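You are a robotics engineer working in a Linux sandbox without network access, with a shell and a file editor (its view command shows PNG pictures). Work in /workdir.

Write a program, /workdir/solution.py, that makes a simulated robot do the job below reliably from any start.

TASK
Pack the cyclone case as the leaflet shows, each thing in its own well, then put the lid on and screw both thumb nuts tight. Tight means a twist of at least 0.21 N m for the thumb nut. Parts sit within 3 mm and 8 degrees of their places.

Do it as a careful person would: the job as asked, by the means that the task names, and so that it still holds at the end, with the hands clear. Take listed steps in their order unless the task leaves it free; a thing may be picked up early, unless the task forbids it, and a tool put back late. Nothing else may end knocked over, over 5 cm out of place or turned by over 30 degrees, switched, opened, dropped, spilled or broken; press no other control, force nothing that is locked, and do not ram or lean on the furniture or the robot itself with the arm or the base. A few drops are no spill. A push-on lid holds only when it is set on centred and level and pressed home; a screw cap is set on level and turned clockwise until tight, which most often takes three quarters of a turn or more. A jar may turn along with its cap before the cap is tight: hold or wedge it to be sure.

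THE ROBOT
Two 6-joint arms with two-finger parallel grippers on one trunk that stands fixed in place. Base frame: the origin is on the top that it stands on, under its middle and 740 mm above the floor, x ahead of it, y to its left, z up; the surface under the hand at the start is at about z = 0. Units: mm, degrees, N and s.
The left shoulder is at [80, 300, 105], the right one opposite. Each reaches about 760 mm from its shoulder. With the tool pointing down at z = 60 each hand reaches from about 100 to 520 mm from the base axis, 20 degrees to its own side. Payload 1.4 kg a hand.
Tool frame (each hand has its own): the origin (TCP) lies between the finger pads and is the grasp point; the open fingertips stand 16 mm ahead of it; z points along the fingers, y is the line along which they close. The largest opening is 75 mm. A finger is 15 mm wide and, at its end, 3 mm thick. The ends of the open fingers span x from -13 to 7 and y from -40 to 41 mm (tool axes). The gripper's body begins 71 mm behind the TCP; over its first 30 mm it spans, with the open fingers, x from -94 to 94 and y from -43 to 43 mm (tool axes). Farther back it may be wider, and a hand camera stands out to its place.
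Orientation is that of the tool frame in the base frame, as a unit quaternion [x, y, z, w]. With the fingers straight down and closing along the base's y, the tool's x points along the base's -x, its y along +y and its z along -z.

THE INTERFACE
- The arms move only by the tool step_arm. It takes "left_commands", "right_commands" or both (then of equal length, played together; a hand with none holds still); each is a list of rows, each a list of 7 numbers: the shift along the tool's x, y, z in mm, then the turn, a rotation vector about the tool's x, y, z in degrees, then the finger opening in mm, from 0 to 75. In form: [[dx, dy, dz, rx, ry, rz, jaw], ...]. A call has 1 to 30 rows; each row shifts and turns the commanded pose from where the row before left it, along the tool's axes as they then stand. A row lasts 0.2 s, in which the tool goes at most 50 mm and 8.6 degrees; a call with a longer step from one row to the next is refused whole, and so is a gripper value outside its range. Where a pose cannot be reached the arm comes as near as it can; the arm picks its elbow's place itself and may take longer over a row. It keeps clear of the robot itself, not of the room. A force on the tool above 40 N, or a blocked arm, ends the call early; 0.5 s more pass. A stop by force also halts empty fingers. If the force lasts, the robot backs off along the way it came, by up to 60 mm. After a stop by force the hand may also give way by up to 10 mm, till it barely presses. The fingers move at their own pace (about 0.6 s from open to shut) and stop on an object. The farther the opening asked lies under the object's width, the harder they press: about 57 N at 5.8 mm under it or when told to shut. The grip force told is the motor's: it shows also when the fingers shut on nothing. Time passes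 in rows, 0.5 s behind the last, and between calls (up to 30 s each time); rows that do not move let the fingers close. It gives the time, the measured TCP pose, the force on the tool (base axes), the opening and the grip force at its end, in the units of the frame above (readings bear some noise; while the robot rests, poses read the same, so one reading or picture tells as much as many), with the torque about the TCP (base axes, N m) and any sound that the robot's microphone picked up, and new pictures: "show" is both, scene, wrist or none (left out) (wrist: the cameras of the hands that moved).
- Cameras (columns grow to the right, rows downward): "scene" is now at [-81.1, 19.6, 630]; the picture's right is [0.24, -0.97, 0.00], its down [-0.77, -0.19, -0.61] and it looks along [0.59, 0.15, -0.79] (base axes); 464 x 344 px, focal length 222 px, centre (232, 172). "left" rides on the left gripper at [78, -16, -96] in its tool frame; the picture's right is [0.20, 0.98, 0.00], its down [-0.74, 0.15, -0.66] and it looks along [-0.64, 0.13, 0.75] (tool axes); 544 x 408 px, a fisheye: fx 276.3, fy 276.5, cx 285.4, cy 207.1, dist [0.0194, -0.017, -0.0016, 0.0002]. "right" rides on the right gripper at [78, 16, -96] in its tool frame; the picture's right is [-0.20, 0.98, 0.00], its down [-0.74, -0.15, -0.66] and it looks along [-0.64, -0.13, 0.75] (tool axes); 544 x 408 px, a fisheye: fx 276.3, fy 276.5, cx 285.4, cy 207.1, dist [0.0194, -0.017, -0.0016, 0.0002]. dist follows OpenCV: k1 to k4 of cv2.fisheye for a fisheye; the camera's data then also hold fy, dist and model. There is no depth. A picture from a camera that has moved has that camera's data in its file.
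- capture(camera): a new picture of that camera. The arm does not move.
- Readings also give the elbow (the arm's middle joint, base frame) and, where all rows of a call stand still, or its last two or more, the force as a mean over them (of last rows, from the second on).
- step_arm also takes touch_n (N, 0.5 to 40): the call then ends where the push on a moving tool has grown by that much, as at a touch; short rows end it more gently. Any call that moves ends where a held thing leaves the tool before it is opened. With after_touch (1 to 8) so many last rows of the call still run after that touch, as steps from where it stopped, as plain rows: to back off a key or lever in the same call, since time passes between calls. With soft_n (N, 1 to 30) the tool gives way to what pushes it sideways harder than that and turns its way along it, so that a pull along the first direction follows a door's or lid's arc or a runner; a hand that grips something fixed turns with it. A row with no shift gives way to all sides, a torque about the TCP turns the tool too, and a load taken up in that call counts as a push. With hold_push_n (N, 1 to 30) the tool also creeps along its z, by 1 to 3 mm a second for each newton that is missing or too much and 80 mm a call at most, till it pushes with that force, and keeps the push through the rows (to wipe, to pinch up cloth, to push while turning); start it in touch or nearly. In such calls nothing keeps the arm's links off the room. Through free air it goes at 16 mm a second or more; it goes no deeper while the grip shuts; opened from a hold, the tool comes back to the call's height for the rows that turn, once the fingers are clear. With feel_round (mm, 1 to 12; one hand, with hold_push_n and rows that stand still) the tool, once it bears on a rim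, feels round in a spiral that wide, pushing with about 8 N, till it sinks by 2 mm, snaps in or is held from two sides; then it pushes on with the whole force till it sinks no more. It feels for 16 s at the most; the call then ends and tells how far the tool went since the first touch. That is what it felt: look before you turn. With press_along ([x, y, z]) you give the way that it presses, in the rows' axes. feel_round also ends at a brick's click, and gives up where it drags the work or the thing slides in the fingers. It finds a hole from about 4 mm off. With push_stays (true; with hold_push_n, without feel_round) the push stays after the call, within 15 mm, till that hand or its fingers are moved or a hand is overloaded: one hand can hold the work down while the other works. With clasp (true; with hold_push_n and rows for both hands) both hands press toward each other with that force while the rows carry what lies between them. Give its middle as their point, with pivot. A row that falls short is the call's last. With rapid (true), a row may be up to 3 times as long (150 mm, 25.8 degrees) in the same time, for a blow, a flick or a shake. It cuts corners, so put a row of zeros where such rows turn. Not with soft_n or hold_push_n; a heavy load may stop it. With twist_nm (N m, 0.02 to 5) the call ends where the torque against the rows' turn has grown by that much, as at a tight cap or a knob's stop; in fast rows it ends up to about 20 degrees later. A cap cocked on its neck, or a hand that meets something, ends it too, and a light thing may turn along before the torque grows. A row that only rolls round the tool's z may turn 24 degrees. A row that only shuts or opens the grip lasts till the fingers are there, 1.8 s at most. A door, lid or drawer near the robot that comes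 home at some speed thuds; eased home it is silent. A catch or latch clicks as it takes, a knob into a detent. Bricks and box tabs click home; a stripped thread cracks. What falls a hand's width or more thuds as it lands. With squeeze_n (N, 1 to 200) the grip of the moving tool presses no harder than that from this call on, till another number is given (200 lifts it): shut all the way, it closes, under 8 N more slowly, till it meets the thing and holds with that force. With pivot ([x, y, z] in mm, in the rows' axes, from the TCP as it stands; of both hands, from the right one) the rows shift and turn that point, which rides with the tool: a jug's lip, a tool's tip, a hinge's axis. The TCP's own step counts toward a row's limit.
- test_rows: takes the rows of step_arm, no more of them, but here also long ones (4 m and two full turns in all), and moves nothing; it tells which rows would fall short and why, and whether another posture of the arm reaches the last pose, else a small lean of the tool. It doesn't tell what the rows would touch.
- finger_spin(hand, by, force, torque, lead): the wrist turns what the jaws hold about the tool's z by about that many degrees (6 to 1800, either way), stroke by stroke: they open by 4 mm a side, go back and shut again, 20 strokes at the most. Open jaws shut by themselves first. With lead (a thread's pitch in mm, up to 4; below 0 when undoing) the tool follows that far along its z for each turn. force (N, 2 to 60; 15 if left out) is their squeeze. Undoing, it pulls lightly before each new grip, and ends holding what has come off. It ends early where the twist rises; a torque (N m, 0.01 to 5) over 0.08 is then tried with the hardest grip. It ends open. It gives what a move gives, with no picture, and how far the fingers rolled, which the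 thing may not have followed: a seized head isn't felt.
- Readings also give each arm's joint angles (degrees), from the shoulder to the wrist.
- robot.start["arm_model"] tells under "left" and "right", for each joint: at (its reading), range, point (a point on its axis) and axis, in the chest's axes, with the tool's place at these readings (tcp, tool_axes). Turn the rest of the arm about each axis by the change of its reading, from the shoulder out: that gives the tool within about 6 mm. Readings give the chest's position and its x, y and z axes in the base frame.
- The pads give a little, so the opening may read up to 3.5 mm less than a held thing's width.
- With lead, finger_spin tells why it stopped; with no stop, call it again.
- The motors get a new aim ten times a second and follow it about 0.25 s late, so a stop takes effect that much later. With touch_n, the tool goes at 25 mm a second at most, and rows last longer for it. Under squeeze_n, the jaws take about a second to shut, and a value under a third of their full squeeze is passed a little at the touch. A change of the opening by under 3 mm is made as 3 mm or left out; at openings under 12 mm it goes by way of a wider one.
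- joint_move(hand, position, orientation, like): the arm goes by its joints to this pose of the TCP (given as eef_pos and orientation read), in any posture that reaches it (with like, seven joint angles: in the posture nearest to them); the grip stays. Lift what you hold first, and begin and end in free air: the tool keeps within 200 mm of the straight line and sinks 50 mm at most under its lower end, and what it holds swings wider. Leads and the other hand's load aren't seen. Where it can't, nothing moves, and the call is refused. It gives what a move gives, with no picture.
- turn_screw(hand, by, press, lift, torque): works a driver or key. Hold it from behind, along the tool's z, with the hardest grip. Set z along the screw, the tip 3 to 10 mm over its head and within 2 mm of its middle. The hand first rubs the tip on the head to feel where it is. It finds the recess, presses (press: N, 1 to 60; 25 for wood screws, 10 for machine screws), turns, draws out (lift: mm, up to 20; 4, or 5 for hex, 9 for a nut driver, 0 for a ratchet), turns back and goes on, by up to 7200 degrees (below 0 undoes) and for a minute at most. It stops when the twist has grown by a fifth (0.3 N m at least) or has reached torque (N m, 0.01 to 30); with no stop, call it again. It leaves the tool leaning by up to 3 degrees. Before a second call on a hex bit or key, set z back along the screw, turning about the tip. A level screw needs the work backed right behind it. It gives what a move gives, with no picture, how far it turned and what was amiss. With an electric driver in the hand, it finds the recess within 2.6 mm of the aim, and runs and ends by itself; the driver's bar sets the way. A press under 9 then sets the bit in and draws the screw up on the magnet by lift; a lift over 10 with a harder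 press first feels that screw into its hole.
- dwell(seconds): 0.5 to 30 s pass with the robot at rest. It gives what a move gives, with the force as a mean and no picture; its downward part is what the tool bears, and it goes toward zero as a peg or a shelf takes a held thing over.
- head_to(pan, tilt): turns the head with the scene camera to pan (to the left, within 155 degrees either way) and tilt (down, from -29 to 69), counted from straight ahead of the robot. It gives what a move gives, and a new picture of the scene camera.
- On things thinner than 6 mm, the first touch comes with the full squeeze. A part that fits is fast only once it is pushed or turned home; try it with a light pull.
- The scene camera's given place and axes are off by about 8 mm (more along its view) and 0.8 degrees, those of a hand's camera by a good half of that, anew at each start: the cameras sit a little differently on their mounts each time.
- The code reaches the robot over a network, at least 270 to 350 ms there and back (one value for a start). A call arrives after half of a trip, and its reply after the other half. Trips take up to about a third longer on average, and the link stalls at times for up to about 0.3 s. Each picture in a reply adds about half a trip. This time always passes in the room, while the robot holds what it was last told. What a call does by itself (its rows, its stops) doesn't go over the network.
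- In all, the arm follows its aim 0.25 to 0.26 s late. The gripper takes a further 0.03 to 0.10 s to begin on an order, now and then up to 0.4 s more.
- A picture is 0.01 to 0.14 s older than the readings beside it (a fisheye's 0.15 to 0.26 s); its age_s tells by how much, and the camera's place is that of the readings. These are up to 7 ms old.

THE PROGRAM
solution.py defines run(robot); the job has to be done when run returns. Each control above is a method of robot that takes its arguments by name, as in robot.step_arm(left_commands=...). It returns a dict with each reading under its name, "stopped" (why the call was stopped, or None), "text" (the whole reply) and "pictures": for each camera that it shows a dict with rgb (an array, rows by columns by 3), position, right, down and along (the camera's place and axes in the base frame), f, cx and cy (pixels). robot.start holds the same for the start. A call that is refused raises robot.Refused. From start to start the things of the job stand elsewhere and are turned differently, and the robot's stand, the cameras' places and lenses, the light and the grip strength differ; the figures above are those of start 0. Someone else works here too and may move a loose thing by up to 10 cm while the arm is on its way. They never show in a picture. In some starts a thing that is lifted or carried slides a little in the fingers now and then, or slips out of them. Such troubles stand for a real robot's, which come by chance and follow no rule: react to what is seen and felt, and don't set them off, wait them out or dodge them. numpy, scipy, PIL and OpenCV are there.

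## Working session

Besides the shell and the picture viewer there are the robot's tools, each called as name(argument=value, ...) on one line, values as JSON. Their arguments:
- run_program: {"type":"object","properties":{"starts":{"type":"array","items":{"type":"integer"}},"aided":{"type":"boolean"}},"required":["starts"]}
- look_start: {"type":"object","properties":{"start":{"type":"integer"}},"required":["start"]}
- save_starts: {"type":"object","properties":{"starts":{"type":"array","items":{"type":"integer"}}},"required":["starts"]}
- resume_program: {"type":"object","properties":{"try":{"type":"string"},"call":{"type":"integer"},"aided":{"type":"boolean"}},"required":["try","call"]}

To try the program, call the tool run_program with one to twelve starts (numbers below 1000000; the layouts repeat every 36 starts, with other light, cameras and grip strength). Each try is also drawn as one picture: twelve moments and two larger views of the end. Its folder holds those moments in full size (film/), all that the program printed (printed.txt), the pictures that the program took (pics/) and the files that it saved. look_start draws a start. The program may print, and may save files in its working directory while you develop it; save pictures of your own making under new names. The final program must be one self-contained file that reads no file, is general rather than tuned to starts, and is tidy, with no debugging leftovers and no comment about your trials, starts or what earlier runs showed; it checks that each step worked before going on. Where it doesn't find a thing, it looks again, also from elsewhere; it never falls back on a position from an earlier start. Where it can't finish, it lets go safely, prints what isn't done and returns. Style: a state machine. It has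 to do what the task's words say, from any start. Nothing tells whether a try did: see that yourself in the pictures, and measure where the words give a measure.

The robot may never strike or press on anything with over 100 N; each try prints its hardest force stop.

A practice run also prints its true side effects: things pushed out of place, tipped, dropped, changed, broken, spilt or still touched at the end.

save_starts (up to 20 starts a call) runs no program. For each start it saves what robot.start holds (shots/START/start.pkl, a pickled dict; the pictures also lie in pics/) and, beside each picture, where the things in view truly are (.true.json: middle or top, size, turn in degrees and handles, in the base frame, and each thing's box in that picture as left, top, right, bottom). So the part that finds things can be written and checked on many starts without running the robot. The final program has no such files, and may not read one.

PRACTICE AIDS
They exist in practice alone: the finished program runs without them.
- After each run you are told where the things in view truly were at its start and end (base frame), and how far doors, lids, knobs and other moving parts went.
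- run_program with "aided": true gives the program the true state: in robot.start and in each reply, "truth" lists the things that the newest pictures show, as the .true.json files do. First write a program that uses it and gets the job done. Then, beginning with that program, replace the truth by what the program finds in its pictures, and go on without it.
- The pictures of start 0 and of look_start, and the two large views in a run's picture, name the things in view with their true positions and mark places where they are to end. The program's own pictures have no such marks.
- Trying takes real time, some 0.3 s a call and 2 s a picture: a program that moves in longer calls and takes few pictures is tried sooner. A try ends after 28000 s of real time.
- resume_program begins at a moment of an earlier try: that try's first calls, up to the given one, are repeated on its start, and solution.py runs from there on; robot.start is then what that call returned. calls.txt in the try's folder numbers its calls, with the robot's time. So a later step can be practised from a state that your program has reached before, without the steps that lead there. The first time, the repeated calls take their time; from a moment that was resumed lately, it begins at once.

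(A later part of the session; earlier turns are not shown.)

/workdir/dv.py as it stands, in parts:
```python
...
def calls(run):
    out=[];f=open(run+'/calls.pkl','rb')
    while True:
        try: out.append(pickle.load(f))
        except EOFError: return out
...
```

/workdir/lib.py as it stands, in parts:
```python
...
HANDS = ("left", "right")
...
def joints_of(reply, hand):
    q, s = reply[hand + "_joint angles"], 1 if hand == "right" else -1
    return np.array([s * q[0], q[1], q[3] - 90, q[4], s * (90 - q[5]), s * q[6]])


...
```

View /workdir/v/o.png

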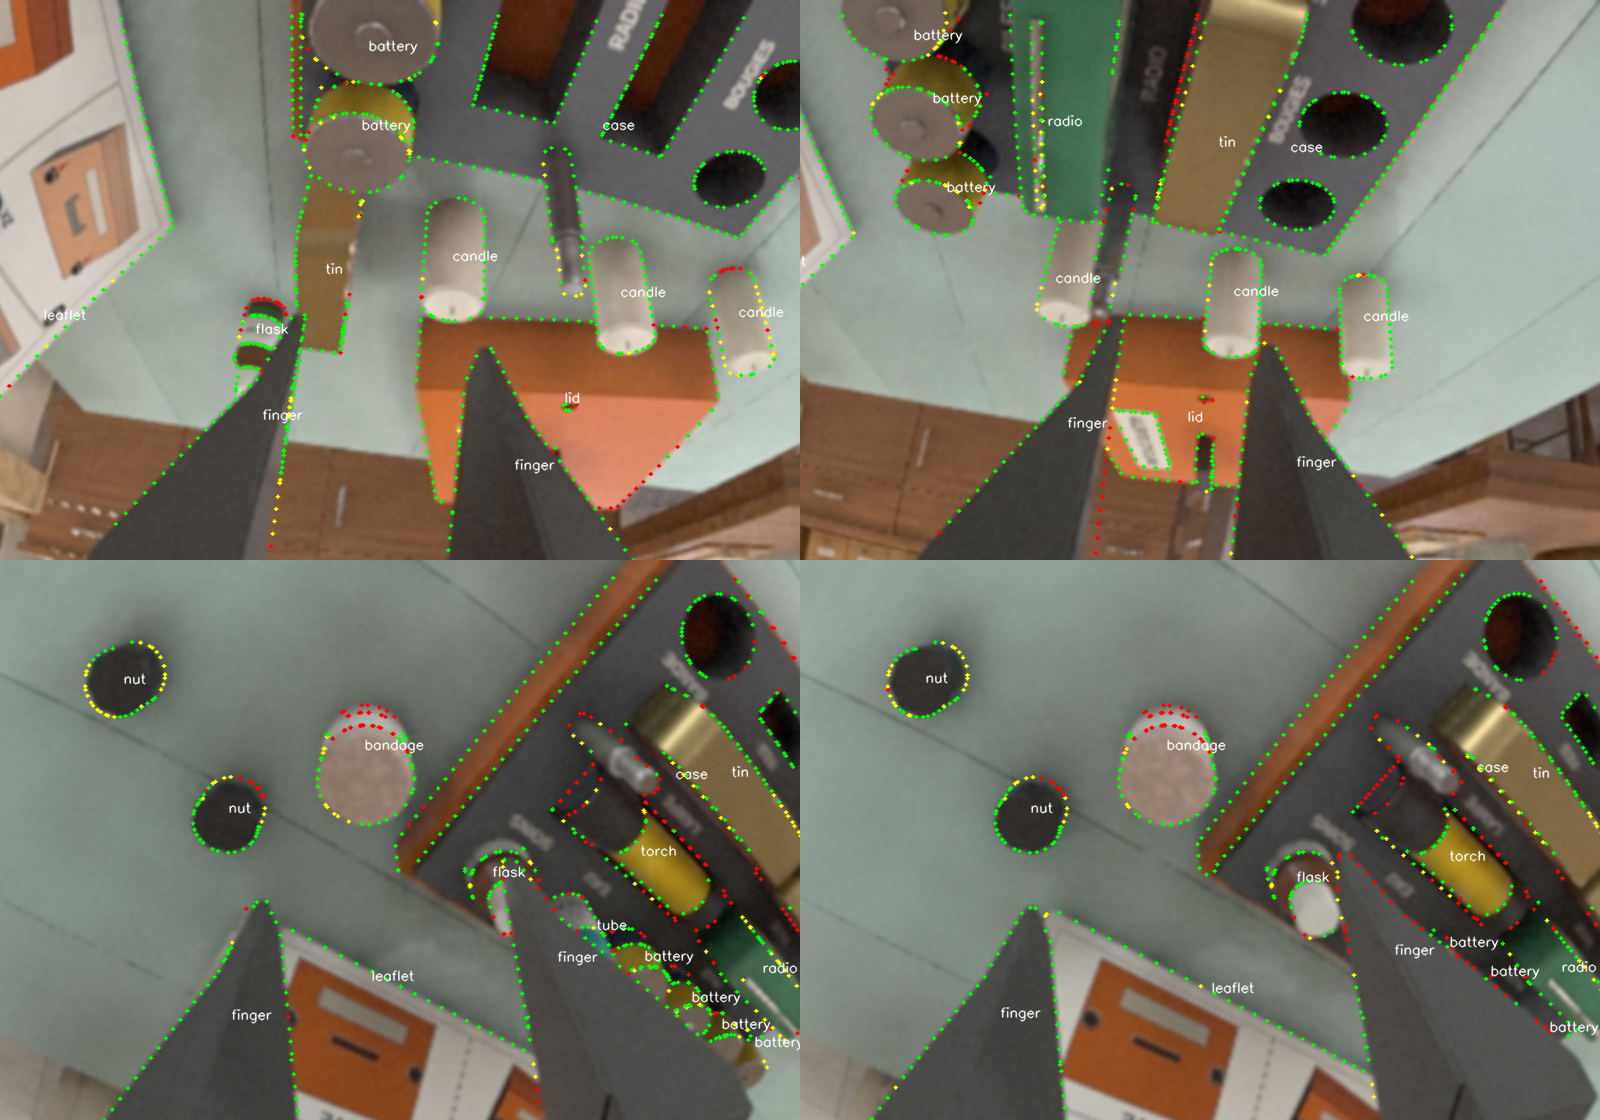

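```bash
cd /workdir && cat > t.py <<'E'
import dv,sys
from dv import *
C=calls('runs/018_start2')
for i in (247,248,249,250,576,577,578):
    n,k,r=C[i];h=[h for h in HANDS if h+'_commands' in k][0];print(i,h,len(k[h+'_commands']),np.sum(k[h+'_commands'],0)[:6],r[h+'_eef_pos'],joints_of(r,h),r[h+'_contact_force'],r['stopped']);
    if i in(249,578): print(r['text'][:500])
E
python t.py; sed -n '/^\[253 /,/^\[262 /p' runs/018_start2/log.txt | cut -c1-140;  sed -n '/^\[184 /,/^\[212 /p' runs/018_start2/log.txt | cut -c1-140
```

```text
247 left 8 [-276.27 -107.89   31.06   21.56  -14.06   -1.29] [574.9, 204.4, 144.9] [ -6.4  54.7 -69.2  83.3  -0.2 -57.9] [-5.7, 0.7, -2.1] None
248 left 1 [0. 0. 0. 0. 0. 0.] [581.8, 204.6, 151.8] [ -6.2  53.2 -67.3  80.4  -0.3 -57.5] [3.8, -1.1, 2.8] None
249 left 4 [ 8.71 -3.02 57.94  1.49  0.09  1.26] [602.8, 197.4, 103.2] [ -6.8  50.1 -49.   63.2  -0.4 -57. ] [-5.2, 1.1, -0.8] None
t: 513.5
left_eef_pos: [602.8, 197.4, 103.2]
left_orientation: [-0.413, 0.883, -0.12, 0.188]
left_contact_force: [-5.2, 1.1, -0.8]
left_moment: [0.0, -0.06, 0.02]
left_width: 57.8
left_finger_force: 0.0
left_joint angles: [6.8, 50.1, 0.0, 41.0, 63.2, 89.6, 57.0]
left_elbow: [281.0, 274.3, 274.0]
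right_eef_pos: [143.6, -498.0, 236.7]
right_orientation: [0.541, 0.813, -0.1, 0.192]
right_contact_force: [0.3, 0.4, 0.3]
right_moment: [0.0, 0.02, -0.02]
right_width: 33.9
right_finger_force: 0.1
right_
250 left 1 [0. 0. 0. 0. 0. 0.] [600.6, 197.6, 99.7] [ -6.8  50.1 -48.5  63.4  -0.4 -57. ] [-11.2, 1.6, -3.6] None
576 left 1 [0. 0. 0. 0. 0. 0.] [526.7, 464.3, 114.4] [ 16.7  36.4 -29.6  59.3  17.7 -40. ] [4.9, 0.6, 2.1] None
577 left 12 [  75.7   376.57 -173.96   -6.33    6.52  -12.76] [130.1, 492.1, 241.0] [ 70.8 -19.9   3.8  82.6  -0.1  -3.8] [1.6, 0.1, 0.1] None
578 right 30 [431.43 461.13  37.71 -45.99  69.67 -67.56] [-124.9, -109.7, 213.1] [123.4 -12.1   7.   79.1   2.2  78.5] [0.4, -0.8, 0.5] None
t: 1373.6
left_eef_pos: [129.8, 492.0, 240.8]
left_orientation: [-0.593, 0.779, 0.112, 0.17]
left_contact_force: [1.6, 0.7, 1.1]
left_moment: [0.05, 0.01, 0.03]
left_width: 75.0
left_finger_force: 0.0
left_joint angles: [-70.9, -20.0, 0.0, 93.9, 82.6, 89.9, 3.7]
left_elbow: [36.8, 234.1, 353.1]
right_eef_pos: [-124.9, -109.7, 213.1]
right_orientation: [-0.381, 0.914, 0.133, -0.045]
right_contact_force: [0.4, -0.8, 0.5]
right_moment: [-0.02, 0.0, 0.01]
right_width: 74.8
right_finger_force: 0.1
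ri
[253 518]    look tin loose fit 2.7 94/111 err [-0.7 0.9 0.0] tilt 0/0
[253 518] recover > choose  cpu 0
[253 518] choose > approach tin left cost 23 lean 30 open 58 at [592 177 30] -> (-56.0, -25) cpu 1
[255 522]    look tin loose fit 2.6 60/71 err [-0.7 0.7 0.1] tilt 0/0
[256 524]    reach [0.2 0.1 0.3 0.2 1.3 -0.6]
[257 525]    look tin loose fit 2.6 128/153 err [-0.8 0.8 0.0] tilt 0/0
[258 527]    reach [-0.0 -0.5 0.0 0.7 0.8 0.9]
[258 527] approach > grip  cpu 0
[259 529] grip > lift 23.6 cpu 0
[261 532]    look tin held fit 2.5 92/125 err [-0.2 -0.1 0.3] tilt 2/2
[261 532] lift > carry  cpu 0
[263 535]    look tin held fit 2.9 80/118 err [0.5 0.6 0.4] tilt 0/1
[263 535] carry > fit  cpu 0
[264 537]    lower 47 foot [0.3 0.4 49.5] tilt 0.4 F [2 -3 0]
[265 538]    look tin held fit 3.1 89/125 err [-0.3 0.4 -0.2] tilt 1/1
[266 541]    lower 28 foot [0.5 -0.8 39.9] tilt 0.8 F [1 -1 7]
[267 542]    lower 47 foot [0.6 -5.1 43.1] tilt 1.1 F [-0 -1 -3]
[268 543]    look tin held fit 2.9 81/121 err [-0.7 0.2 0.4] tilt 1/1
[269 545]    lower 45 foot [1.1 0.1 44.5] tilt 0.2 F [-0 -0 -2]
[270 546]    lower 28 foot [0.1 2.2 39.2] tilt 0.9 F [2 -4 8]
[271 547]    lower 47 foot [0.5 -1.5 47.4] tilt 0.1 F [-4 3 -3]
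[272 548]    look tin held fit 2.9 92/131 err [0.0 0.4 -0.3] tilt 0/0
[274 551]    lower 45 foot [-0.4 0.3 45.2] tilt 0.2 F [4 -4 1]
[275 552]    lower 28 foot [-0.4 0.2 30.7] tilt 0.2 F [-1 -0 -0]
[275 552] fit > sink  cpu 2
[276 554]    lower 13 foot [1.1 0.4 15.0] tilt 0.1 F [-0 -2 1]
[276 554] sink > release  cpu 0
[279 557]    look tin loose fit 3.7 91/98 err [-3.7 -2.3 -2.3] tilt 3/0
[279 557] SETBACK release Setback("the tin doesn't sit in its seat")
[279 557] release > recover  cpu 0
[282 562]    look tin loose fit 3.7 89/97 err [-3.2 -2.5 -1.9] tilt 4/0
[282 562] recover > choose  cpu 0
[282 562] choose > approach battery right cost 7 lean 19 open 55 at [401 21 46] -> (20, 71) cpu 1
[285 574]    look battery loose fit 3.2 52/72 err [0.7 -0.3 0.4] tilt 1/0
[285 574] approach > choose  cpu 0
[285 574] choose > approach candle left cost 5 lean 0 open 52 at [413 332 28] -> (-107, -71) cpu 3
[288 588]    look candle loose fit 3.7 34/35 err [-0.1 -0.6 -0.6] tilt 0/0
[289 590]    reach [0.1 0.3 -0.1 1.6 -1.1 2.6]
[290 592]    look candle loose fit 3.3 38/42 err [-0.1 -0.6 -0.5] tilt 0/0
[291 594]    reach [0.3 0.2 -0.0 0.3 0.1 1.4]
[291 594] approach > grip  cpu 1
[292 596] grip > lift 28.8 cpu 0
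[294 599]    look candle held fit 2.6 27/34 err [-0.7 -1.1 -0.4] tilt 1/0
[294 599] lift > carry  cpu 1
[296 602]    look candle held fit 3.0 28/36 err [-0.3 -1.2 0.4] tilt 4/3
[296 602] carry > fit  cpu 1
[297 604]    lower 47 foot [-1.2 -0.6 47.6] tilt 0.3 F [2 -0 1]
[298 606]    look candle held fit 3.3 33/41 err [-0.5 -0.6 0.2] tilt 0/1
[299 608]    lower 28 foot [0.3 -0.1 29.9] tilt 0.0 F [2 -0 1]
[299 608] fit > sink  cpu 1
[300 609]    lower 13 foot [1.0 0.3 15.6] tilt 0.1 F [3 -1 2]
[300 609] sink > release  cpu 0
[303 613]    look candle loose fit 3.8 21/21 err [-0.3 -0.4 0.5] tilt 0/0
[303 613] release > choose  cpu 1
[303 613] choose > approach candle left cost 5 lean 0 open 52 at [474 278 28] -> (-13, -71) cpu 1
[305 621]    look candle loose fit 3.7 32/34 err [-0.7 -0.7 -0.6] tilt 0/0
[306 623]    reach [-0.2 0.0 0.1 2.8 1.3 0.0]
[307 624]    look candle loose fit 3.8 40/41 err [-0.6 -0.7 -0.7] tilt 0/0
[308 626]    reach [-0.1 0.1 -0.0 -0.3 0.5 -0.0]
[308 626] approach > grip  cpu 0
[309 628] grip > lift 28.7 cpu 0
[311 631]    look candle held fit 3.7 39/42 err [-0.2 0.8 -0.4] tilt 4/4
[311 631] lift > carry  cpu 0
[313 634]    look candle held fit 3.0 25/35 err [-0.5 -0.5 -2.8] tilt 1/1
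[313 634] carry > fit  cpu 0
[314 636]    lower 47 foot [-0.0 -0.9 44.9] tilt 0.9 F [2 0 2]
[315 637]    look candle held fit 2.9 23/34 err [-0.6 0.2 -2.7] tilt 1/1
[317 640]    lower 45 foot [0.7 0.0 44.3] tilt 0.3 F [-2 2 -2]
[318 641]    lower 28 foot [-0.9 1.8 36.9] tilt 0.6 F [2 -1 10]
[319 642]    lower 47 foot [2.1 -2.1 43.1] tilt 0.7 F [2 0 -4]
[320 643]    look candle held fit 3.1 29/42 err [-0.4 0.2 -2.1] tilt 0/1
[321 645]    lower 45 foot [0.5 -0.5 44.2] tilt 0.3 F [2 -1 -2]
[322 646]    lower 28 foot [-0.3 0.1 28.4] tilt 0.1 F [0 0 2]
[322 646] fit > sink  cpu 1
[323 647]    lower 13 foot [0.6 0.8 12.9] tilt 0.3 F [1 1 2]
[323 647] sink > release  cpu 0
[326 651]    look candle loose fit 3.4 20/22 err [0.0 0.4 0.8] tilt 2/0
[326 651] release > choose  cpu 0
[326 651] choose > approach candle left cost 8 lean 15 open 52 at [537 209 28] -> (-60, -71) cpu 0
[328 657]    look candle loose fit 3.6 31/37 err [-0.6 0.2 -0.5] tilt 0/0
[329 659]    reach [0.0 -0.0 -0.1 0.4 0.1 0.4]
[330 660]    look candle loose fit 3.6 40/44 err [-0.5 0.2 -0.5] tilt 0/0
[331 662]    reach [-0.0 -0.4 0.0 -0.9 0.5 1.4]
[331 662] approach > grip  cpu 0
[332 664] grip > lift 28.7 cpu 0
[334 667]    look candle held fit 2.8 40/46 err [0.2 0.2 -0.2] tilt 0/0
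[334 667] lift > carry  cpu 0
[336 671]    look candle held fit 2.5 38/44 err [0.5 -0.1 0.1] tilt 0/0
[336 671] carry > fit  cpu 0
[337 673]    lower 47 foot [1.6 -1.4 43.8] tilt 0.3 F [1 -1 1]
[338 674]    look candle held fit 1.8 32/41 err [0.5 -0.1 0.5] tilt 0/0
[340 677]    lower 45 foot [0.8 -0.8 44.8] tilt 0.2 F [1 -0 -1]
[341 678]    lower 28 foot [1.0 -0.5 28.3] tilt 0.3 F [-0 0 2]
[341 678] fit > sink  cpu 1
[342 680]    lower 13 foot [0.8 0.6 13.1] tilt 0.1 F [3 -1 3]
[342 680] sink > release  cpu 0
[345 684]    look candle loose fit 3.4 13/15 err [0.3 -0.6 1.1] tilt 2/0
[345 684] release > choose  cpu 0
[345 684] choose > approach bandage right cost 5 lean 0 open 58 at [291 -91 26] -> (102, -71) cpu 1
[348 694]    look bandage loose fit 3.1 33/73 err [-0.5 0.3 -0.9] tilt 0/0
[348 694] SETBACK approach Setback("the bandage doesn't show clearly")
[348 694] approach > recover  cpu 1
[351 698]    look bandage loose fit 3.1 32/73 err [-0.5 0.3 -0.9] tilt 0/0
[351 698] recover > choose  cpu 1
[351 698] choose > approach flask right cost 5 lean 4 open 39 at [344 -44 51] -> (107, 71) cpu 1
[353 704]    look flask loose fit 3.4 35/39 err [-0.3 -1.3 6.5] tilt 3/0
[354 706]    reach [0.3 -0.1 -0.2 -1.2 1.2 0.1]
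[355 707]    look flask loose fit 3.5 44/48 err [-0.3 -0.4 2.3] tilt 2/0
[356 708]    reach [-0.0 0.3 0.2 -0.6 0.5 -1.0]
[356 708] approach > grip  cpu 1
[357 710] grip > lift 15.8 cpu 0
[359 713]    look flask held fit 1.9 70/82 err [-0.6 0.2 -0.2] tilt 1/0
[359 713] lift > carry  cpu 0
[361 716]    look flask held fit 1.4 68/82 err [-0.5 -0.0 -0.4] tilt 3/3
[361 716] carry > fit  cpu 0
[362 718]    lower 47 foot [-0.4 0.6 49.3] tilt 0.1 F [1 1 1]
[363 719]    look flask held fit 2.2 69/81 err [-0.3 0.9 -0.8] tilt 0/1
[364 721]    lower 45 foot [-0.5 0.6 46.1] tilt 0.1 F [2 1 2]
[365 722]    lower 28 foot [0.6 -0.2 26.0] tilt 0.2 F [3 2 2]
[365 722] fit > sink  cpu 0
[366 724]    lower 13 foot [1.1 -0.1 12.6] tilt 0.2 F [-6 -4 -2]
[366 724] sink > release  cpu 0
[369 727]    look flask loose fit 3.5 31/34 err [-0.5 -0.5 2.9] tilt 2/0
[369 727] release > choose  cpu 0
[369 727] choose > approach matchbox left cost 5 lean 0 open 38 at [174 -46 27] -> (43, -71) cpu 1
[373 743]    look matchbox loose fit 2.4 32/40 err [0.8 0.1 -0.6] tilt 0/0
[374 745]    reach [0.2 0.2 -0.2 -0.6 -1.2 -0.4]
[375 746]    look matchbox loose fit 2.6 43/51 err [0.6 0.1 -0.6] tilt 0/0
[376 748]    reach [-0.3 -0.0 -0.2 0.0 -0.2 -0.6]
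[376 748] approach > grip  cpu 1
[377 750] grip > lift 15.5 cpu 0
[379 753]    look matchbox held fit 1.7 34/41 err [-0.7 0.1 -0.1] tilt 1/0
[379 753] lift > carry  cpu 0
[381 761]    look matchbox held fit 3.0 34/41 err [-1.0 0.4 -0.9] tilt 1/1
[381 761] carry > fit  cpu 1
[382 763]    lower 47 foot [0.9 -0.1 45.3] tilt 0.6 F [0 -1 2]
[383 764]    look matchbox held fit 2.6 29/33 err [-1.0 0.7 -0.3] tilt 1/1
[384 766]    lower 28 foot [1.6 -0.5 39.0] tilt 0.6 F [3 -1 8]
[385 767]    lower 47 foot [1.2 -1.8 49.7] tilt 0.3 F [-5 3 -3]
[386 768]    look matchbox held fit 2.9 36/43 err [-0.7 0.2 -0.5] tilt 0/1
[387 770]    lower 45 foot [-0.8 0.5 46.1] tilt 0.2 F [1 -0 2]
[388 772]    lower 28 foot [-0.2 -0.4 27.9] tilt 0.4 F [1 -2 2]
[388 772] fit > sink  cpu 1
[389 773]    lower 13 foot [0.1 -0.6 11.4] tilt 0.2 F [-1 -1 2]
[389 773] sink > release  cpu 0
[392 777]    look matchbox loose fit 3.3 16/23 err [-1.3 0.4 -1.1] tilt 2/0
[392 777] release > choose  cpu 1
[392 777] choose > approach bandage right cost 10 lean 0 open 58 at [291 -91 26] -> (102, -71) cpu 1
[395 788]    look bandage loose fit 3.2 33/69 err [-0.9 0.1 -1.0] tilt 0/0
[395 788] SETBACK approach Setback("the bandage doesn't show clearly")
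[395 788] approach > recover  cpu 1
[398 792]    look bandage loose fit 3.1 27/68 err [-0.9 0.1 -1.0] tilt 0/0
[398 792] recover > choose  cpu 0
[398 792] choose > approach bandage right cost 17 lean 5 open 58 at [291 -91 26] -> (102, -71) cpu 1
[400 797]    look bandage loose fit 3.2 38/74 err [-0.9 0.2 -1.0] tilt 0/0
[401 800]    reach [0.2 0.1 -0.1 1.7 1.4 2.1]
[402 800]    look bandage loose fit 3.1 51/91 err [-0.9 0.2 -1.0] tilt 0/0
[404 804]    reach [0.1 0.1 -0.1 0.4 -0.1 -0.1]
[404 804] approach > grip  cpu 1
[405 806] grip > lift 34.8 cpu 0
[407 809]    look bandage held fit 3.6 78/94 err [0.5 0.2 -1.1] tilt 0/0
[407 809] lift > carry  cpu 1
[409 814]    look bandage held fit 3.2 71/94 err [0.5 0.5 0.1] tilt 3/3
[409 814] carry > fit  cpu 1
[410 817]    lower 47 foot [-0.4 2.3 48.7] tilt 0.3 F [-2 -2 -0]
[411 818]    look bandage held fit 3.4 74/93 err [-0.0 0.6 0.1] tilt 0/0
[412 820]    lower 28 foot [-0.1 1.0 29.0] tilt 0.1 F [0 2 1]
[412 820] fit > sink  cpu 1
[413 821]    lower 13 foot [-0.3 0.2 13.9] tilt 0.3 F [0 1 2]
[413 821] sink > release  cpu 0
[416 825]    look bandage loose fit 3.1 32/44 err [0.4 -0.1 -0.1] tilt 2/0
[416 825] release > choose  cpu 1
[416 825] choose > inspect  cpu 0
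[419 838]    look 
[421 841]    look  -case
[421 841] inspect > choose  cpu 2
[421 841] choose > survey  cpu 0
[423 845]    look 
[423 845] survey > survey  cpu 1
[425 849]    look 
[425 849] survey > survey  cpu 2
[427 854]    look  -candle
[427 854] survey > survey  cpu 1
[429 859]    look  +candle[328 131 28] -torch
[429 859] survey > survey  cpu 1
[431 864]    look  +torch[361 1 14] +candle[342 137 28]
[431 864] survey > survey  cpu 2
[433 870]    look  -candle
[433 870] survey > survey  cpu 2
[435 875]    look  -bandage -tin
[435 875] survey > survey  cpu 2
[437 880]    look  +bandage[260 71 26] -tin
[437 880] survey > survey  cpu 1
[439 888]    look  -bandage -radio -battery
[439 888] survey > survey  cpu 2
[441 897]    look  +tin[305 57 30] +tin[388 136 30] +battery[436 42 29] -battery
[441 897] survey > survey  cpu 2
[443 905]    look  -tin -battery -nut -tube -matchbox -battery -tin -battery
[443 905] survey > survey  cpu 2
[446 916]    look  +nut[308 -161 10]
[446 916] survey > survey  cpu 1
[448 920]    look 
[448 920] survey > survey  cpu 2
[451 930]    look  +tin[376 119 51] +radio[412 81 32] +candle[370 195 28] -flask -candle
[451 930] survey > survey  cpu 2
[453 935]    look  +candle[365 170 28] +candle[402 207 28] +candle[329 135 28]
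[453 935] survey > survey  cpu 2
[455 942]    look  -candle -tin -radio
[455 942] survey > survey  cpu 2
[457 949]    look  -candle
[457 949] survey > survey  cpu 2
[459 955]    look  +battery[437 49 29]
[459 955] survey > survey  cpu 1
[461 962]    look  +matchbox[302 104 27] -battery
[461 962] survey > survey  cpu 2
[463 968]    look  +tube[389 -15 33] +bandage[258 61 26] +tin[325 61 30] +radio[448 112 32] -candle
[463 968] survey > survey  cpu 2
[465 977]    look  +candle[376 176 28] +tin[404 140 30] -nut -radio
[465 977] survey > survey  cpu 2
[467 984]    look  +candle[376 126 28] -nut
[467 984] survey > survey  cpu 2
[469 990]    look  +flask[352 -45 33] -candle
[469 990] survey > survey  cpu 2
[471 996]    look  +candle[404 169 28]
[471 996] survey > survey  cpu 2
[473 1003]    look  +battery[414 17 29] -matchbox
[473 1003] survey > survey  cpu 2
[475 1011]    look  +radio[438 107 32]
[475 1011] survey > survey  cpu 2
[477 1019]    look  +tin[317 56 30] +battery[415 17 29] -candle
[477 1019] survey > survey  cpu 2
[479 1025]    look  +bandage[257 61 26] +candle[374 177 28] +matchbox[298 104 27]
[479 1025] survey > survey  cpu 1
[481 1033]    look  +candle[357 111 28] -candle -tin
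[481 1033] survey > survey  cpu 2
[483 1038]    look  +candle[409 209 28] +tin[403 139 30] -tube
[483 1038] survey > survey  cpu 2
[485 1048]    look  +battery[511 110 29] +battery[477 80 29] +radio[437 108 32] +battery[446 49 29]
[485 1048] survey > survey  cpu 2
[488 1060]    look  +tube[384 -11 33] -bandage
[488 1060] survey > survey  cpu 2
[491 1070]    look  -tin -tin
[491 1070] survey > survey  cpu 2
[494 1081]    look  +tin[416 152 30]
[494 1081] survey > survey  cpu 1
[497 1091]    look  +matchbox[300 106 27] -battery -candle -battery
[497 1091] survey > survey  cpu 2
[499 1096]    look  -flask -battery -candle
[499 1096] survey > survey  cpu 2
[501 1105]    look  -tube -battery
[501 1105] survey > survey  cpu 1
[503 1109]    look  +battery[495 99 29] +candle[318 130 28]
< truncated lines 292-469 >
...ok  +candle[324 135 28] -candle
[705 1806] survey > survey  cpu 2
[707 1813]    look  -tube
[707 1813] survey > survey  cpu 2
[709 1823]    look 
[709 1823] survey > survey  cpu 2
[711 1829]    look  +lid[600 452 42]
[711 1829] survey > survey  cpu 1
[714 1842]    look  -tin
[714 1842] survey > survey  cpu 1
[718 1858]    look  -bandage -lid -nut -matchbox
[718 1858] survey > survey  cpu 2
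[720 1865]    look  +nut[231 -187 10] -battery -battery -radio -candle
[720 1865] survey > survey  cpu 2
[722 1871]    look  +bandage[341 126 18]
[722 1871] survey > survey  cpu 2
[725 1882]    look  -bandage -tin
[725 1882] survey > survey  cpu 2
[727 1888]    look  +lid[596 443 42]
[727 1888] survey > survey  cpu 2
[729 1894]    look 
[729 1894] survey > survey  cpu 1
[732 1905]    look 
[732 1905] survey > survey  cpu 1
[734 1914]    look  +tin[304 56 30]
[734 1914] survey > survey  cpu 1
[736 1922]    look  +candle[325 138 28] -tin
[736 1922] survey > survey  cpu 2
[739 1933]    look  +candle[377 178 28]
[739 1933] survey > survey  cpu 2
[741 1938]    look  +tin[387 131 30] +matchbox[283 95 27]
[741 1938] survey > survey  cpu 2
[743 1945]    look 
[743 1945] survey > survey  cpu 2
[745 1951]    look  -nut
[745 1951] survey > survey  cpu 2
[747 1958]    look  -candle
[747 1958] survey > survey  cpu 1
[750 1970]    look  -lid -candle
[750 1970] survey > survey  cpu 1
[753 1982]    look  +lid[597 450 42]
[753 1982] survey > survey  cpu 2
[755 1989]    look 
[755 1989] survey > survey  cpu 1
[756 1996] SETBACK survey Setback('out of reach')
[756 1996] survey > recover  cpu 0
[759 1999]    look bandage lost fit -2.2 4/78 err [-110.1 14.0 -21.0] tilt 90/0
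[759 1999] recover > choose  cpu 1
[759 1999] choose > survey  cpu 0
[761 2004]    look  +tin[310 56 30] +matchbox[286 101 27]
[761 2004] survey > survey  cpu 2
[763 2011]    look  +bandage[242 55 26] +tube[374 -19 33] +candle[327 139 28] +radio[429 108 32] +battery[403 12 29] +tin[396 141 30]
[763 2011] survey > survey  cpu 2
[765 2019]    look  -bandage
[765 2019] survey > survey  cpu 2
[767 2028]    look 
[767 2028] survey > survey  cpu 2
[769 2036]    look  +battery[501 106 30] +tin[391 134 30] +candle[325 137 28] -matchbox
[769 2036] survey > survey  cpu 2
[772 2048]    look  +battery[466 77 29] +battery[435 45 29] -tube
[772 2048] survey > survey  cpu 2
[774 2053]    look  -flask
[774 2053] survey > survey  cpu 2
[776 2062]    look  -battery -tin
[776 2062] survey > survey  cpu 1
[779 2074]    look  +nut[226 -187 10] +nut[304 -164 10] -lid -radio
[779 2074] survey > survey  cpu 2
[781 2081]    look  -candle
[781 2081] survey > survey  cpu 2
[784 2093]    look  -tin -battery -battery
[784 2093] survey > survey  cpu 2
[786 2098]    look 
[786 2098] survey > survey  cpu 2
[788 2103]    look  +candle[878 450 28]
[788 2103] survey > survey  cpu 2
[790 2112]    look  +lid[750 392 42]
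[790 2112] survey > survey  cpu 2
[793 2124]    look 
[793 2124] survey > survey  cpu 2
[796 2138]    look 
[796 2138] survey > survey  cpu 1
[798 2142]    look 
[798 2142] survey > survey  cpu 2
[800 2148]    look 
[800 2148] survey > survey  cpu 1
[802 2155]    look 
[802 2155] survey > survey  cpu 1
[805 2164]    look 
[805 2164] survey > survey  cpu 1
[807 2170]    look 
[807 2170] survey > survey  cpu 1
[809 2179]    look 
[809 2179] survey > survey  cpu 1
[811 2186]    look 
[811 2186] survey > survey  cpu 1
[813 2197] SETBACK survey Setback('out of reach')
[813 2197] survey > recover  cpu 0
[816 2200]    look bandage lost fit -0.4 12/43 err [11.9 -1.4 -12.8] tilt 0/0
[816 2200] recover > choose  cpu 1
[816 2200] choose > survey  cpu 0
[819 2211]    look 
[819 2211] survey > survey  cpu 2
[821 2216]    look  +candle[336 275 28]
[821 2216] survey > survey  cpu 2
[823 2225]    look  -candle
[823 2225] survey > survey  cpu 1
[825 2230]    look 
[825 2230] survey > survey  cpu 2
[827 2235]    look 
[827 2235] survey > survey  cpu 1
[829 2242]    look 
[829 2242] survey > survey  cpu 2
[831 2247]    look  +radio[426 99 32]
[831 2247] survey > survey  cpu 1
[833 2255]    look  +tin[303 48 30] +candle[390 204 28]
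[833 2255] survey > survey  cpu 1
[835 2260]    look  +battery[495 96 29] +tin[386 127 30] +candle[320 130 28]
[835 2260] survey > survey  cpu 2
[837 2267]    look  -battery -candle
[837 2267] survey > survey  cpu 2
[840 2277]    look  +flask[343 -49 33] -tin
[840 2277] survey > survey  cpu 1
[842 2284]    look  -tin
[842 2284] survey > survey  cpu 1
[844 2289]    look 
[844 2289] survey > survey  cpu 1
[846 2296]    look  +battery[398 16 29] +battery[462 82 29] +battery[430 49 29]
[846 2296] survey > survey  cpu 1
[848 2301]    look  +flask[337 -52 33] +bandage[209 125 18] -candle
[848 2301] survey > survey  cpu 2
[850 2306]    look  +tube[371 -17 33] -bandage -battery
[850 2306] survey > survey  cpu 2
[852 2310]    look  +flask[338 -50 32]
[852 2310] survey > survey  cpu 2
[854 2317]    look  +tube[373 -15 33] +candle[322 145 28] +bandage[218 86 18]
[854 2317] survey > survey  cpu 2
[856 2324]    look  -candle
[856 2324] survey > survey  cpu 2
[859 2336]    look  -tube -flask -bandage -battery
[859 2336] survey > survey  cpu 1
[861 2342]    look 
[861 2342] survey > survey  cpu 1
[865 2358]    look  +battery[461 83 29]
[865 2358] survey > survey  cpu 1
[869 2374]    look  +radio[418 106 32]
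[869 2374] survey > survey  cpu 1
[871 2380]    look  +candle[387 205 28]
[871 2380] survey > survey  cpu 1
[873 2388]    look 
[873 2388] survey > survey  cpu 1
[875 2397]    look 
[875 2397] survey > survey  cpu 1
[877 2404]    look 
[877 2404] survey > survey  cpu 2
[879 2410]    look  +bandage[307 49 18]
[879 2410] survey > survey  cpu 1
[881 2415]    look 
[881 2415] survey > survey  cpu 1
[883 2422]    look 
[883 2422] survey > survey  cpu 1
[885 2428]    look 
[885 2428] survey > survey  cpu 0
[889 2444]    look  +flask[337 -44 33]
[889 2444] survey > survey  cpu 1
[891 2449]    look  +bandage[172 150 18]
[891 2449] survey > survey  cpu 1
[895 2464]    look  -bandage
[895 2464] survey > survey  cpu 1
[897 2471]    look 
[897 2471] survey > survey  cpu 1
[900 2484]    look 
[900 2484] survey > survey  cpu 1
[902 2491]    look 
[902 2491] survey > survey  cpu 1
[904 2496]    look 
[904 2496] survey > survey  cpu 0
[907 2509]    look  -lid
[907 2509] survey > survey  cpu 1
[910 2521]    look  +lid[743 393 42]
[910 2521] survey > survey  cpu 1
[912 2527]    look 
[912 2527] survey > survey  cpu 1
[915 2537]    look 
[915 2537] survey > survey  cpu 1
[918 2547]    look 
[918 2547] survey > survey  cpu 1
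[920 2554]    look 
[920 2554] survey > survey  cpu 1
[922 2558]    look 
[922 2558] survey > survey  cpu 0
[925 2568]    look  +tin[313 49 30]
[925 2568] survey > survey  cpu 1
[927 2575]    look  +tube[380 -24 33] +matchbox[290 99 27]
[927 2575] survey > survey  cpu 2
[929 2582]    look 
[929 2582] survey > survey  cpu 1
[931 2589]    look  +tin[371 107 30] +radio[430 99 32] -nut -nut
[931 2589] survey > survey  cpu 2
[933 2595]    look  +bandage[249 52 26]
[933 2595] survey > survey  cpu 2
[935 2601]    look  -tin
[935 2601] survey > survey  cpu 2
[937 2607]    look 
[937 2607] survey > survey  cpu 1
[939 2616]    look  +nut[230 -185 10]
[939 2616] survey > survey  cpu 1
[941 2627] SETBACK survey Setback('out of reach')
[941 2627] survey > recover  cpu 0
[944 2630]    look bandage lost fit 1.1 30/82 err [7.6 4.3 -12.7] tilt 0/0 +flask[358 -29 33] +nut[306 -161 10]
[944 2630] recover > choose  cpu 1
[944 2630] choose > survey  cpu 0
[945 2632] SETBACK survey Setback('out of reach')
[945 2632] survey > recover  cpu 0
[948 2635]    look bandage lost fit 1.1 30/82 err [7.6 4.3 -12.7] tilt 0/0
[948 2635] recover > choose  cpu 1
[948 2635] choose > survey  cpu 0
[949 2637] SETBACK survey Setback('out of reach')
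[949 2637] survey > recover  cpu 0
[952 2640]    look bandage lost fit 1.1 30/82 err [7.6 4.3 -12.7] tilt 0/0
[952 2640] recover > choose  cpu 1
[952 2640] choose > survey  cpu 0
[953 2642] SETBACK survey Setback('out of reach')
[953 2642] survey > recover  cpu 0
[956 2645]    look bandage lost fit 1.1 30/82 err [7.6 4.3 -12.7] tilt 0/0
[956 2645] recover > choose  cpu 1
[956 2645] choose > survey  cpu 0
[957 2647] SETBACK survey Setback('out of reach')
[957 2647] survey > recover  cpu 0
[960 2651]    look bandage lost fit 1.1 30/82 err [7.6 4.3 -12.7] tilt 0/0
[960 2651] recover > choose  cpu 1
[960 2651] choose > survey  cpu 0
[961 2652] SETBACK survey Setback('out of reach')
[961 2652] survey > recover  cpu 0
[964 2656]    look bandage lost fit 1.1 30/82 err [7.6 4.3 -12.7] tilt 0/0
[964 2656] recover > choose  cpu 1
[964 2656] choose > survey  cpu 0
[965 2658] SETBACK survey Setback('out of reach')
[965 2658] survey > recover  cpu 0
[968 2661]    look bandage lost fit 1.1 30/82 err [7.6 4.3 -12.7] tilt 0/0
[968 2661] recover > choose  cpu 1
[968 2661] choose > survey  cpu 0
[969 2663] SETBACK survey Setback('out of reach')
[969 2663] survey > recover  cpu 0
[972 2666]    look bandage lost fit 1.1 30/82 err [7.6 4.3 -12.7] tilt 0/0
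[972 2666] recover > choose  cpu 1
[972 2666] choose > survey  cpu 0
[973 2668] SETBACK survey Setback('out of reach')
[973 2668] survey > recover  cpu 0
[976 2671]    look bandage lost fit 1.1 30/82 err [7.6 4.3 -12.7] tilt 0/0
[976 2671] recover > choose  cpu 1
[976 2671] choose > survey  cpu 0
[977 2672] SETBACK survey Setback('out of reach')
[977 2672] survey > recover  cpu 0
[980 2676]    look bandage lost fit 1.1 30/82 err [7.6 4.3 -12.7] tilt 0/0
[980 2676] recover > choose  cpu 0
[980 2676] choose > survey  cpu 0
[981 2677] SETBACK survey Setback('out of reach')
[981 2677] survey > recover  cpu 0
[984 2681]    look bandage lost fit 1.1 30/82 err [7.6 4.3 -12.7] tilt 0/0
[984 2681] recover > choose  cpu 1
[984 2681] choose > survey  cpu 0
[985 2682] SETBACK survey Setback('out of reach')
[985 2682] survey > recover  cpu 0
[988 2686]    look bandage lost fit 1.1 30/82 err [7.6 4.3 -12.7] tilt 0/0
[988 2686] recover > choose  cpu 1
[988 2686] choose > survey  cpu 0
[989 2687] SETBACK survey Setback('out of reach')
[989 2687] survey > recover  cpu 0
[992 2690]    look bandage lost fit 1.1 30/82 err [7.6 4.3 -12.7] tilt 0/0
[992 2690] recover > choose  cpu 1
[992 2690] choose > survey  cpu 0
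[993 2692] SETBACK survey Setback('out of reach')
[993 2692] survey > recover  cpu 0
[996 2696]    look bandage lost fit 1.1 30/82 err [7.6 4.3 -12.7] tilt 0/0
[996 2696] recover > choose  cpu 1
[996 2696] choose > survey  cpu 0
[997 2697] SETBACK survey Setback('out of reach')
[997 2697] survey > recover  cpu 0
[1000 2701]    look bandage lost fit 1.1 30/82 err [7.6 4.3 -12.7] tilt 0/0
[1000 2701] recover > choose  cpu 1
[1000 2701] choose > survey  cpu 0
[1001 2702] SETBACK survey Setback('out of reach')
[1001 2702] survey > recover  cpu 0
[1004 2706]    look bandage lost fit 1.1 30/82 err [7.6 4.3 -12.7] tilt 0/0
[1004 2706] recover > choose  cpu 0
[1004 2706] choose > survey  cpu 0
[1005 2707] SETBACK survey Setback('out of reach')
[1005 2707] survey > recover  cpu 0
[1008 2710]    look bandage lost fit 1.1 30/82 err [7.6 4.3 -12.7] tilt 0/0
[1008 2710] recover > choose  cpu 1
[1008 2710] choose > survey  cpu 0
[1009 2712] SETBACK survey Setback('out of reach')
[1009 2712] survey > recover  cpu 0
[1012 2716]    look bandage lost fit 1.1 30/82 err [7.6 4.3 -12.7] tilt 0/0
[1012 2716] recover > choose  cpu 1
[1012 2716] choose > survey  cpu 0
[1013 2717] SETBACK survey Setback('out of reach')
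[1013 2717] survey > recover  cpu 0
[1016 2721]    look bandage lost fit 1.1 30/82 err [7.6 4.3 -12.7] tilt 0/0
[1016 2721] recover > choose  cpu 1
[1016 2721] choose > survey  cpu 0
[1017 2722] SETBACK survey Setback('out of reach')
[1017 2722] survey > recover  cpu 0
[1020 2726]    look bandage lost fit 1.1 30/82 err [7.6 4.3 -12.7] tilt 0/0
[1020 2726] recover > choose  cpu 1
[1020 2726] choose > survey  cpu 0
[1021 2727] SETBACK survey Setback('out of reach')
[1021 2727] survey > recover  cpu 0
[1024 2730]    look bandage lost fit 1.1 30/82 err [7.6 4.3 -12.7] tilt 0/0
[1024 2730] recover > choose  cpu 1
[1024 2730] choose > survey  cpu 0
[1025 2732] SETBACK survey Setback('out of reach')
[1025 2732] survey > recover  cpu 0
[1028 2736]    look bandage lost fit 1.1 30/82 err [7.6 4.3 -12.7] tilt 0/0
[1028 2736] recover > choose  cpu 1
[1028 2736] choose > survey  cpu 0
[1029 2737] SETBACK survey Setback('out of reach')
[1029 2737] survey > recover  cpu 0
[1032 2741]    look bandage lost fit 1.1 30/82 err [7.6 4.3 -12.7] tilt 0/0
[1032 2741] recover > choose  cpu 1
[1032 2741] choose > survey  cpu 0
[1033 2742] SETBACK survey Setback('out of reach')
[1033 2742] survey > recover  cpu 0
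[1036 2746]    look bandage lost fit 1.1 30/82 err [7.6 4.3 -12.7] tilt 0/0
[1036 2746] recover > choose  cpu 1
[1036 2746] choose > survey  cpu 0
[1037 2748] SETBACK survey Setback('out of reach')
[1037 2748] survey > recover  cpu 0
[1040 2751]    look bandage lost fit 1.1 30/82 err [7.6 4.3 -12.7] tilt 0/0
[1040 2751] recover > choose  cpu 1
[1040 2751] choose > survey  cpu 0
[1041 2753] SETBACK survey Setback('out of reach')
[1041 2753] survey > recover  cpu 0
[1044 2756]    look bandage lost fit 1.1 30/82 err [7.6 4.3 -12.7] tilt 0/0
[1044 2756] recover > choose  cpu 1
[1044 2756] choose > survey  cpu 0
[1045 2758] SETBACK survey Setback('out of reach')
[1045 2758] survey > recover  cpu 0
[1048 2761]    look bandage lost fit 1.1 30/82 err [7.6 4.3 -12.7] tilt 0/0
[1048 2761] recover > choose  cpu 0
[1048 2761] choose > survey  cpu 0
[1049 2763] SETBACK survey Setback('out of reach')
[1049 2763] survey > recover  cpu 0
[1049 2763] recover > finish  cpu 0
[1051 2767] finish > None  cpu 0
[184 372]    look radio loose fit 3.8 74/91 err [-0.9 0.3 2.7] tilt 1/0
[184 372] release > choose  cpu 0
[184 372] choose > approach torch right cost 16 lean 5 open 47 at [161 50 15] -> (56, 21) cpu 1
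[189 392]    look torch loose fit 1.6 43/75 err [-0.2 0.7 -0.6] tilt 0/0
[190 394]    reach [0.1 -0.4 0.2 1.3 2.6 -0.6]
[191 395]    look torch loose fit 2.3 52/101 err [-0.3 0.8 -0.5] tilt 0/0
[192 397]    reach [0.1 -0.1 0.0 1.4 0.1 1.1]
[192 397] approach > grip  cpu 1
[193 398] grip > lift 23.9 cpu 0
[195 401]    look torch held fit 1.7 25/101 err [-0.4 0.5 0.6] tilt 1/1
[195 401] lift > carry  cpu 0
[198 412]    look torch held fit 1.8 48/100 err [-0.8 -0.4 0.6] tilt 0/1
[198 412] carry > set_down  cpu 1
[200 417] set_down > release  cpu 0
[203 421]    look torch loose fit 2.1 55/76 err [-0.8 -0.7 -0.6] tilt 0/0
[203 421] release > choose  cpu 1
[203 421] choose > approach torch left cost 16 lean 0 open 47 at [122 99 15] -> (56, 21) cpu 1
[206 433]    look torch loose fit 2.7 58/79 err [-0.8 -0.4 -0.6] tilt 0/0
[207 435]    reach [0.1 -0.1 0.1 -0.2 0.5 1.5]
[208 436]    look torch loose fit 2.5 69/109 err [-0.6 -0.2 -0.6] tilt 0/0
[209 438]    reach [-0.0 -0.2 0.1 0.4 -0.4 0.4]
[209 438] approach > grip  cpu 1
[210 440] grip > lift 23.8 cpu 0
[212 443]    look torch held fit 1.9 72/103 err [0.1 -1.5 1.8] tilt 0/1
```

```bash
cd /workdir; ls; wc -l src/*.py dev.py spy.py rp.py
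```

```text
ba0.pkl
ba0.py
ba1.py
build.sh
cal0.py
cal1.py
col.py
colours.pkl
crops.py
crops0.py
dev.py
droop.pkl
droop.py
droop2.py
dv.py
ex1.py
ex_lib.py
fake.py
fitp.py
kin0.py
lag.py
lag2.py
layouts.py
lib.py
noise.py
old
params.pkl
pics
replay.py
rp.py
runs
shots
solution.py
spy.py
src
start0
t.py
tdet.py
tdet2.py
tplan.py
track.pkl
train.py
tscene.py
v
vis0.py
x1.py
x2.py
x3.py
x4.py
   156 src/a_geom.py
    28 src/b_colours.py
   125 src/b_model.py
   126 src/b_zkit.py
   656 src/c_vision.py
   242 src/d_move.py
   182 src/d_plan.py
   408 src/e_job.py
    70 dev.py
    22 spy.py
    48 rp.py
  2063 total
```

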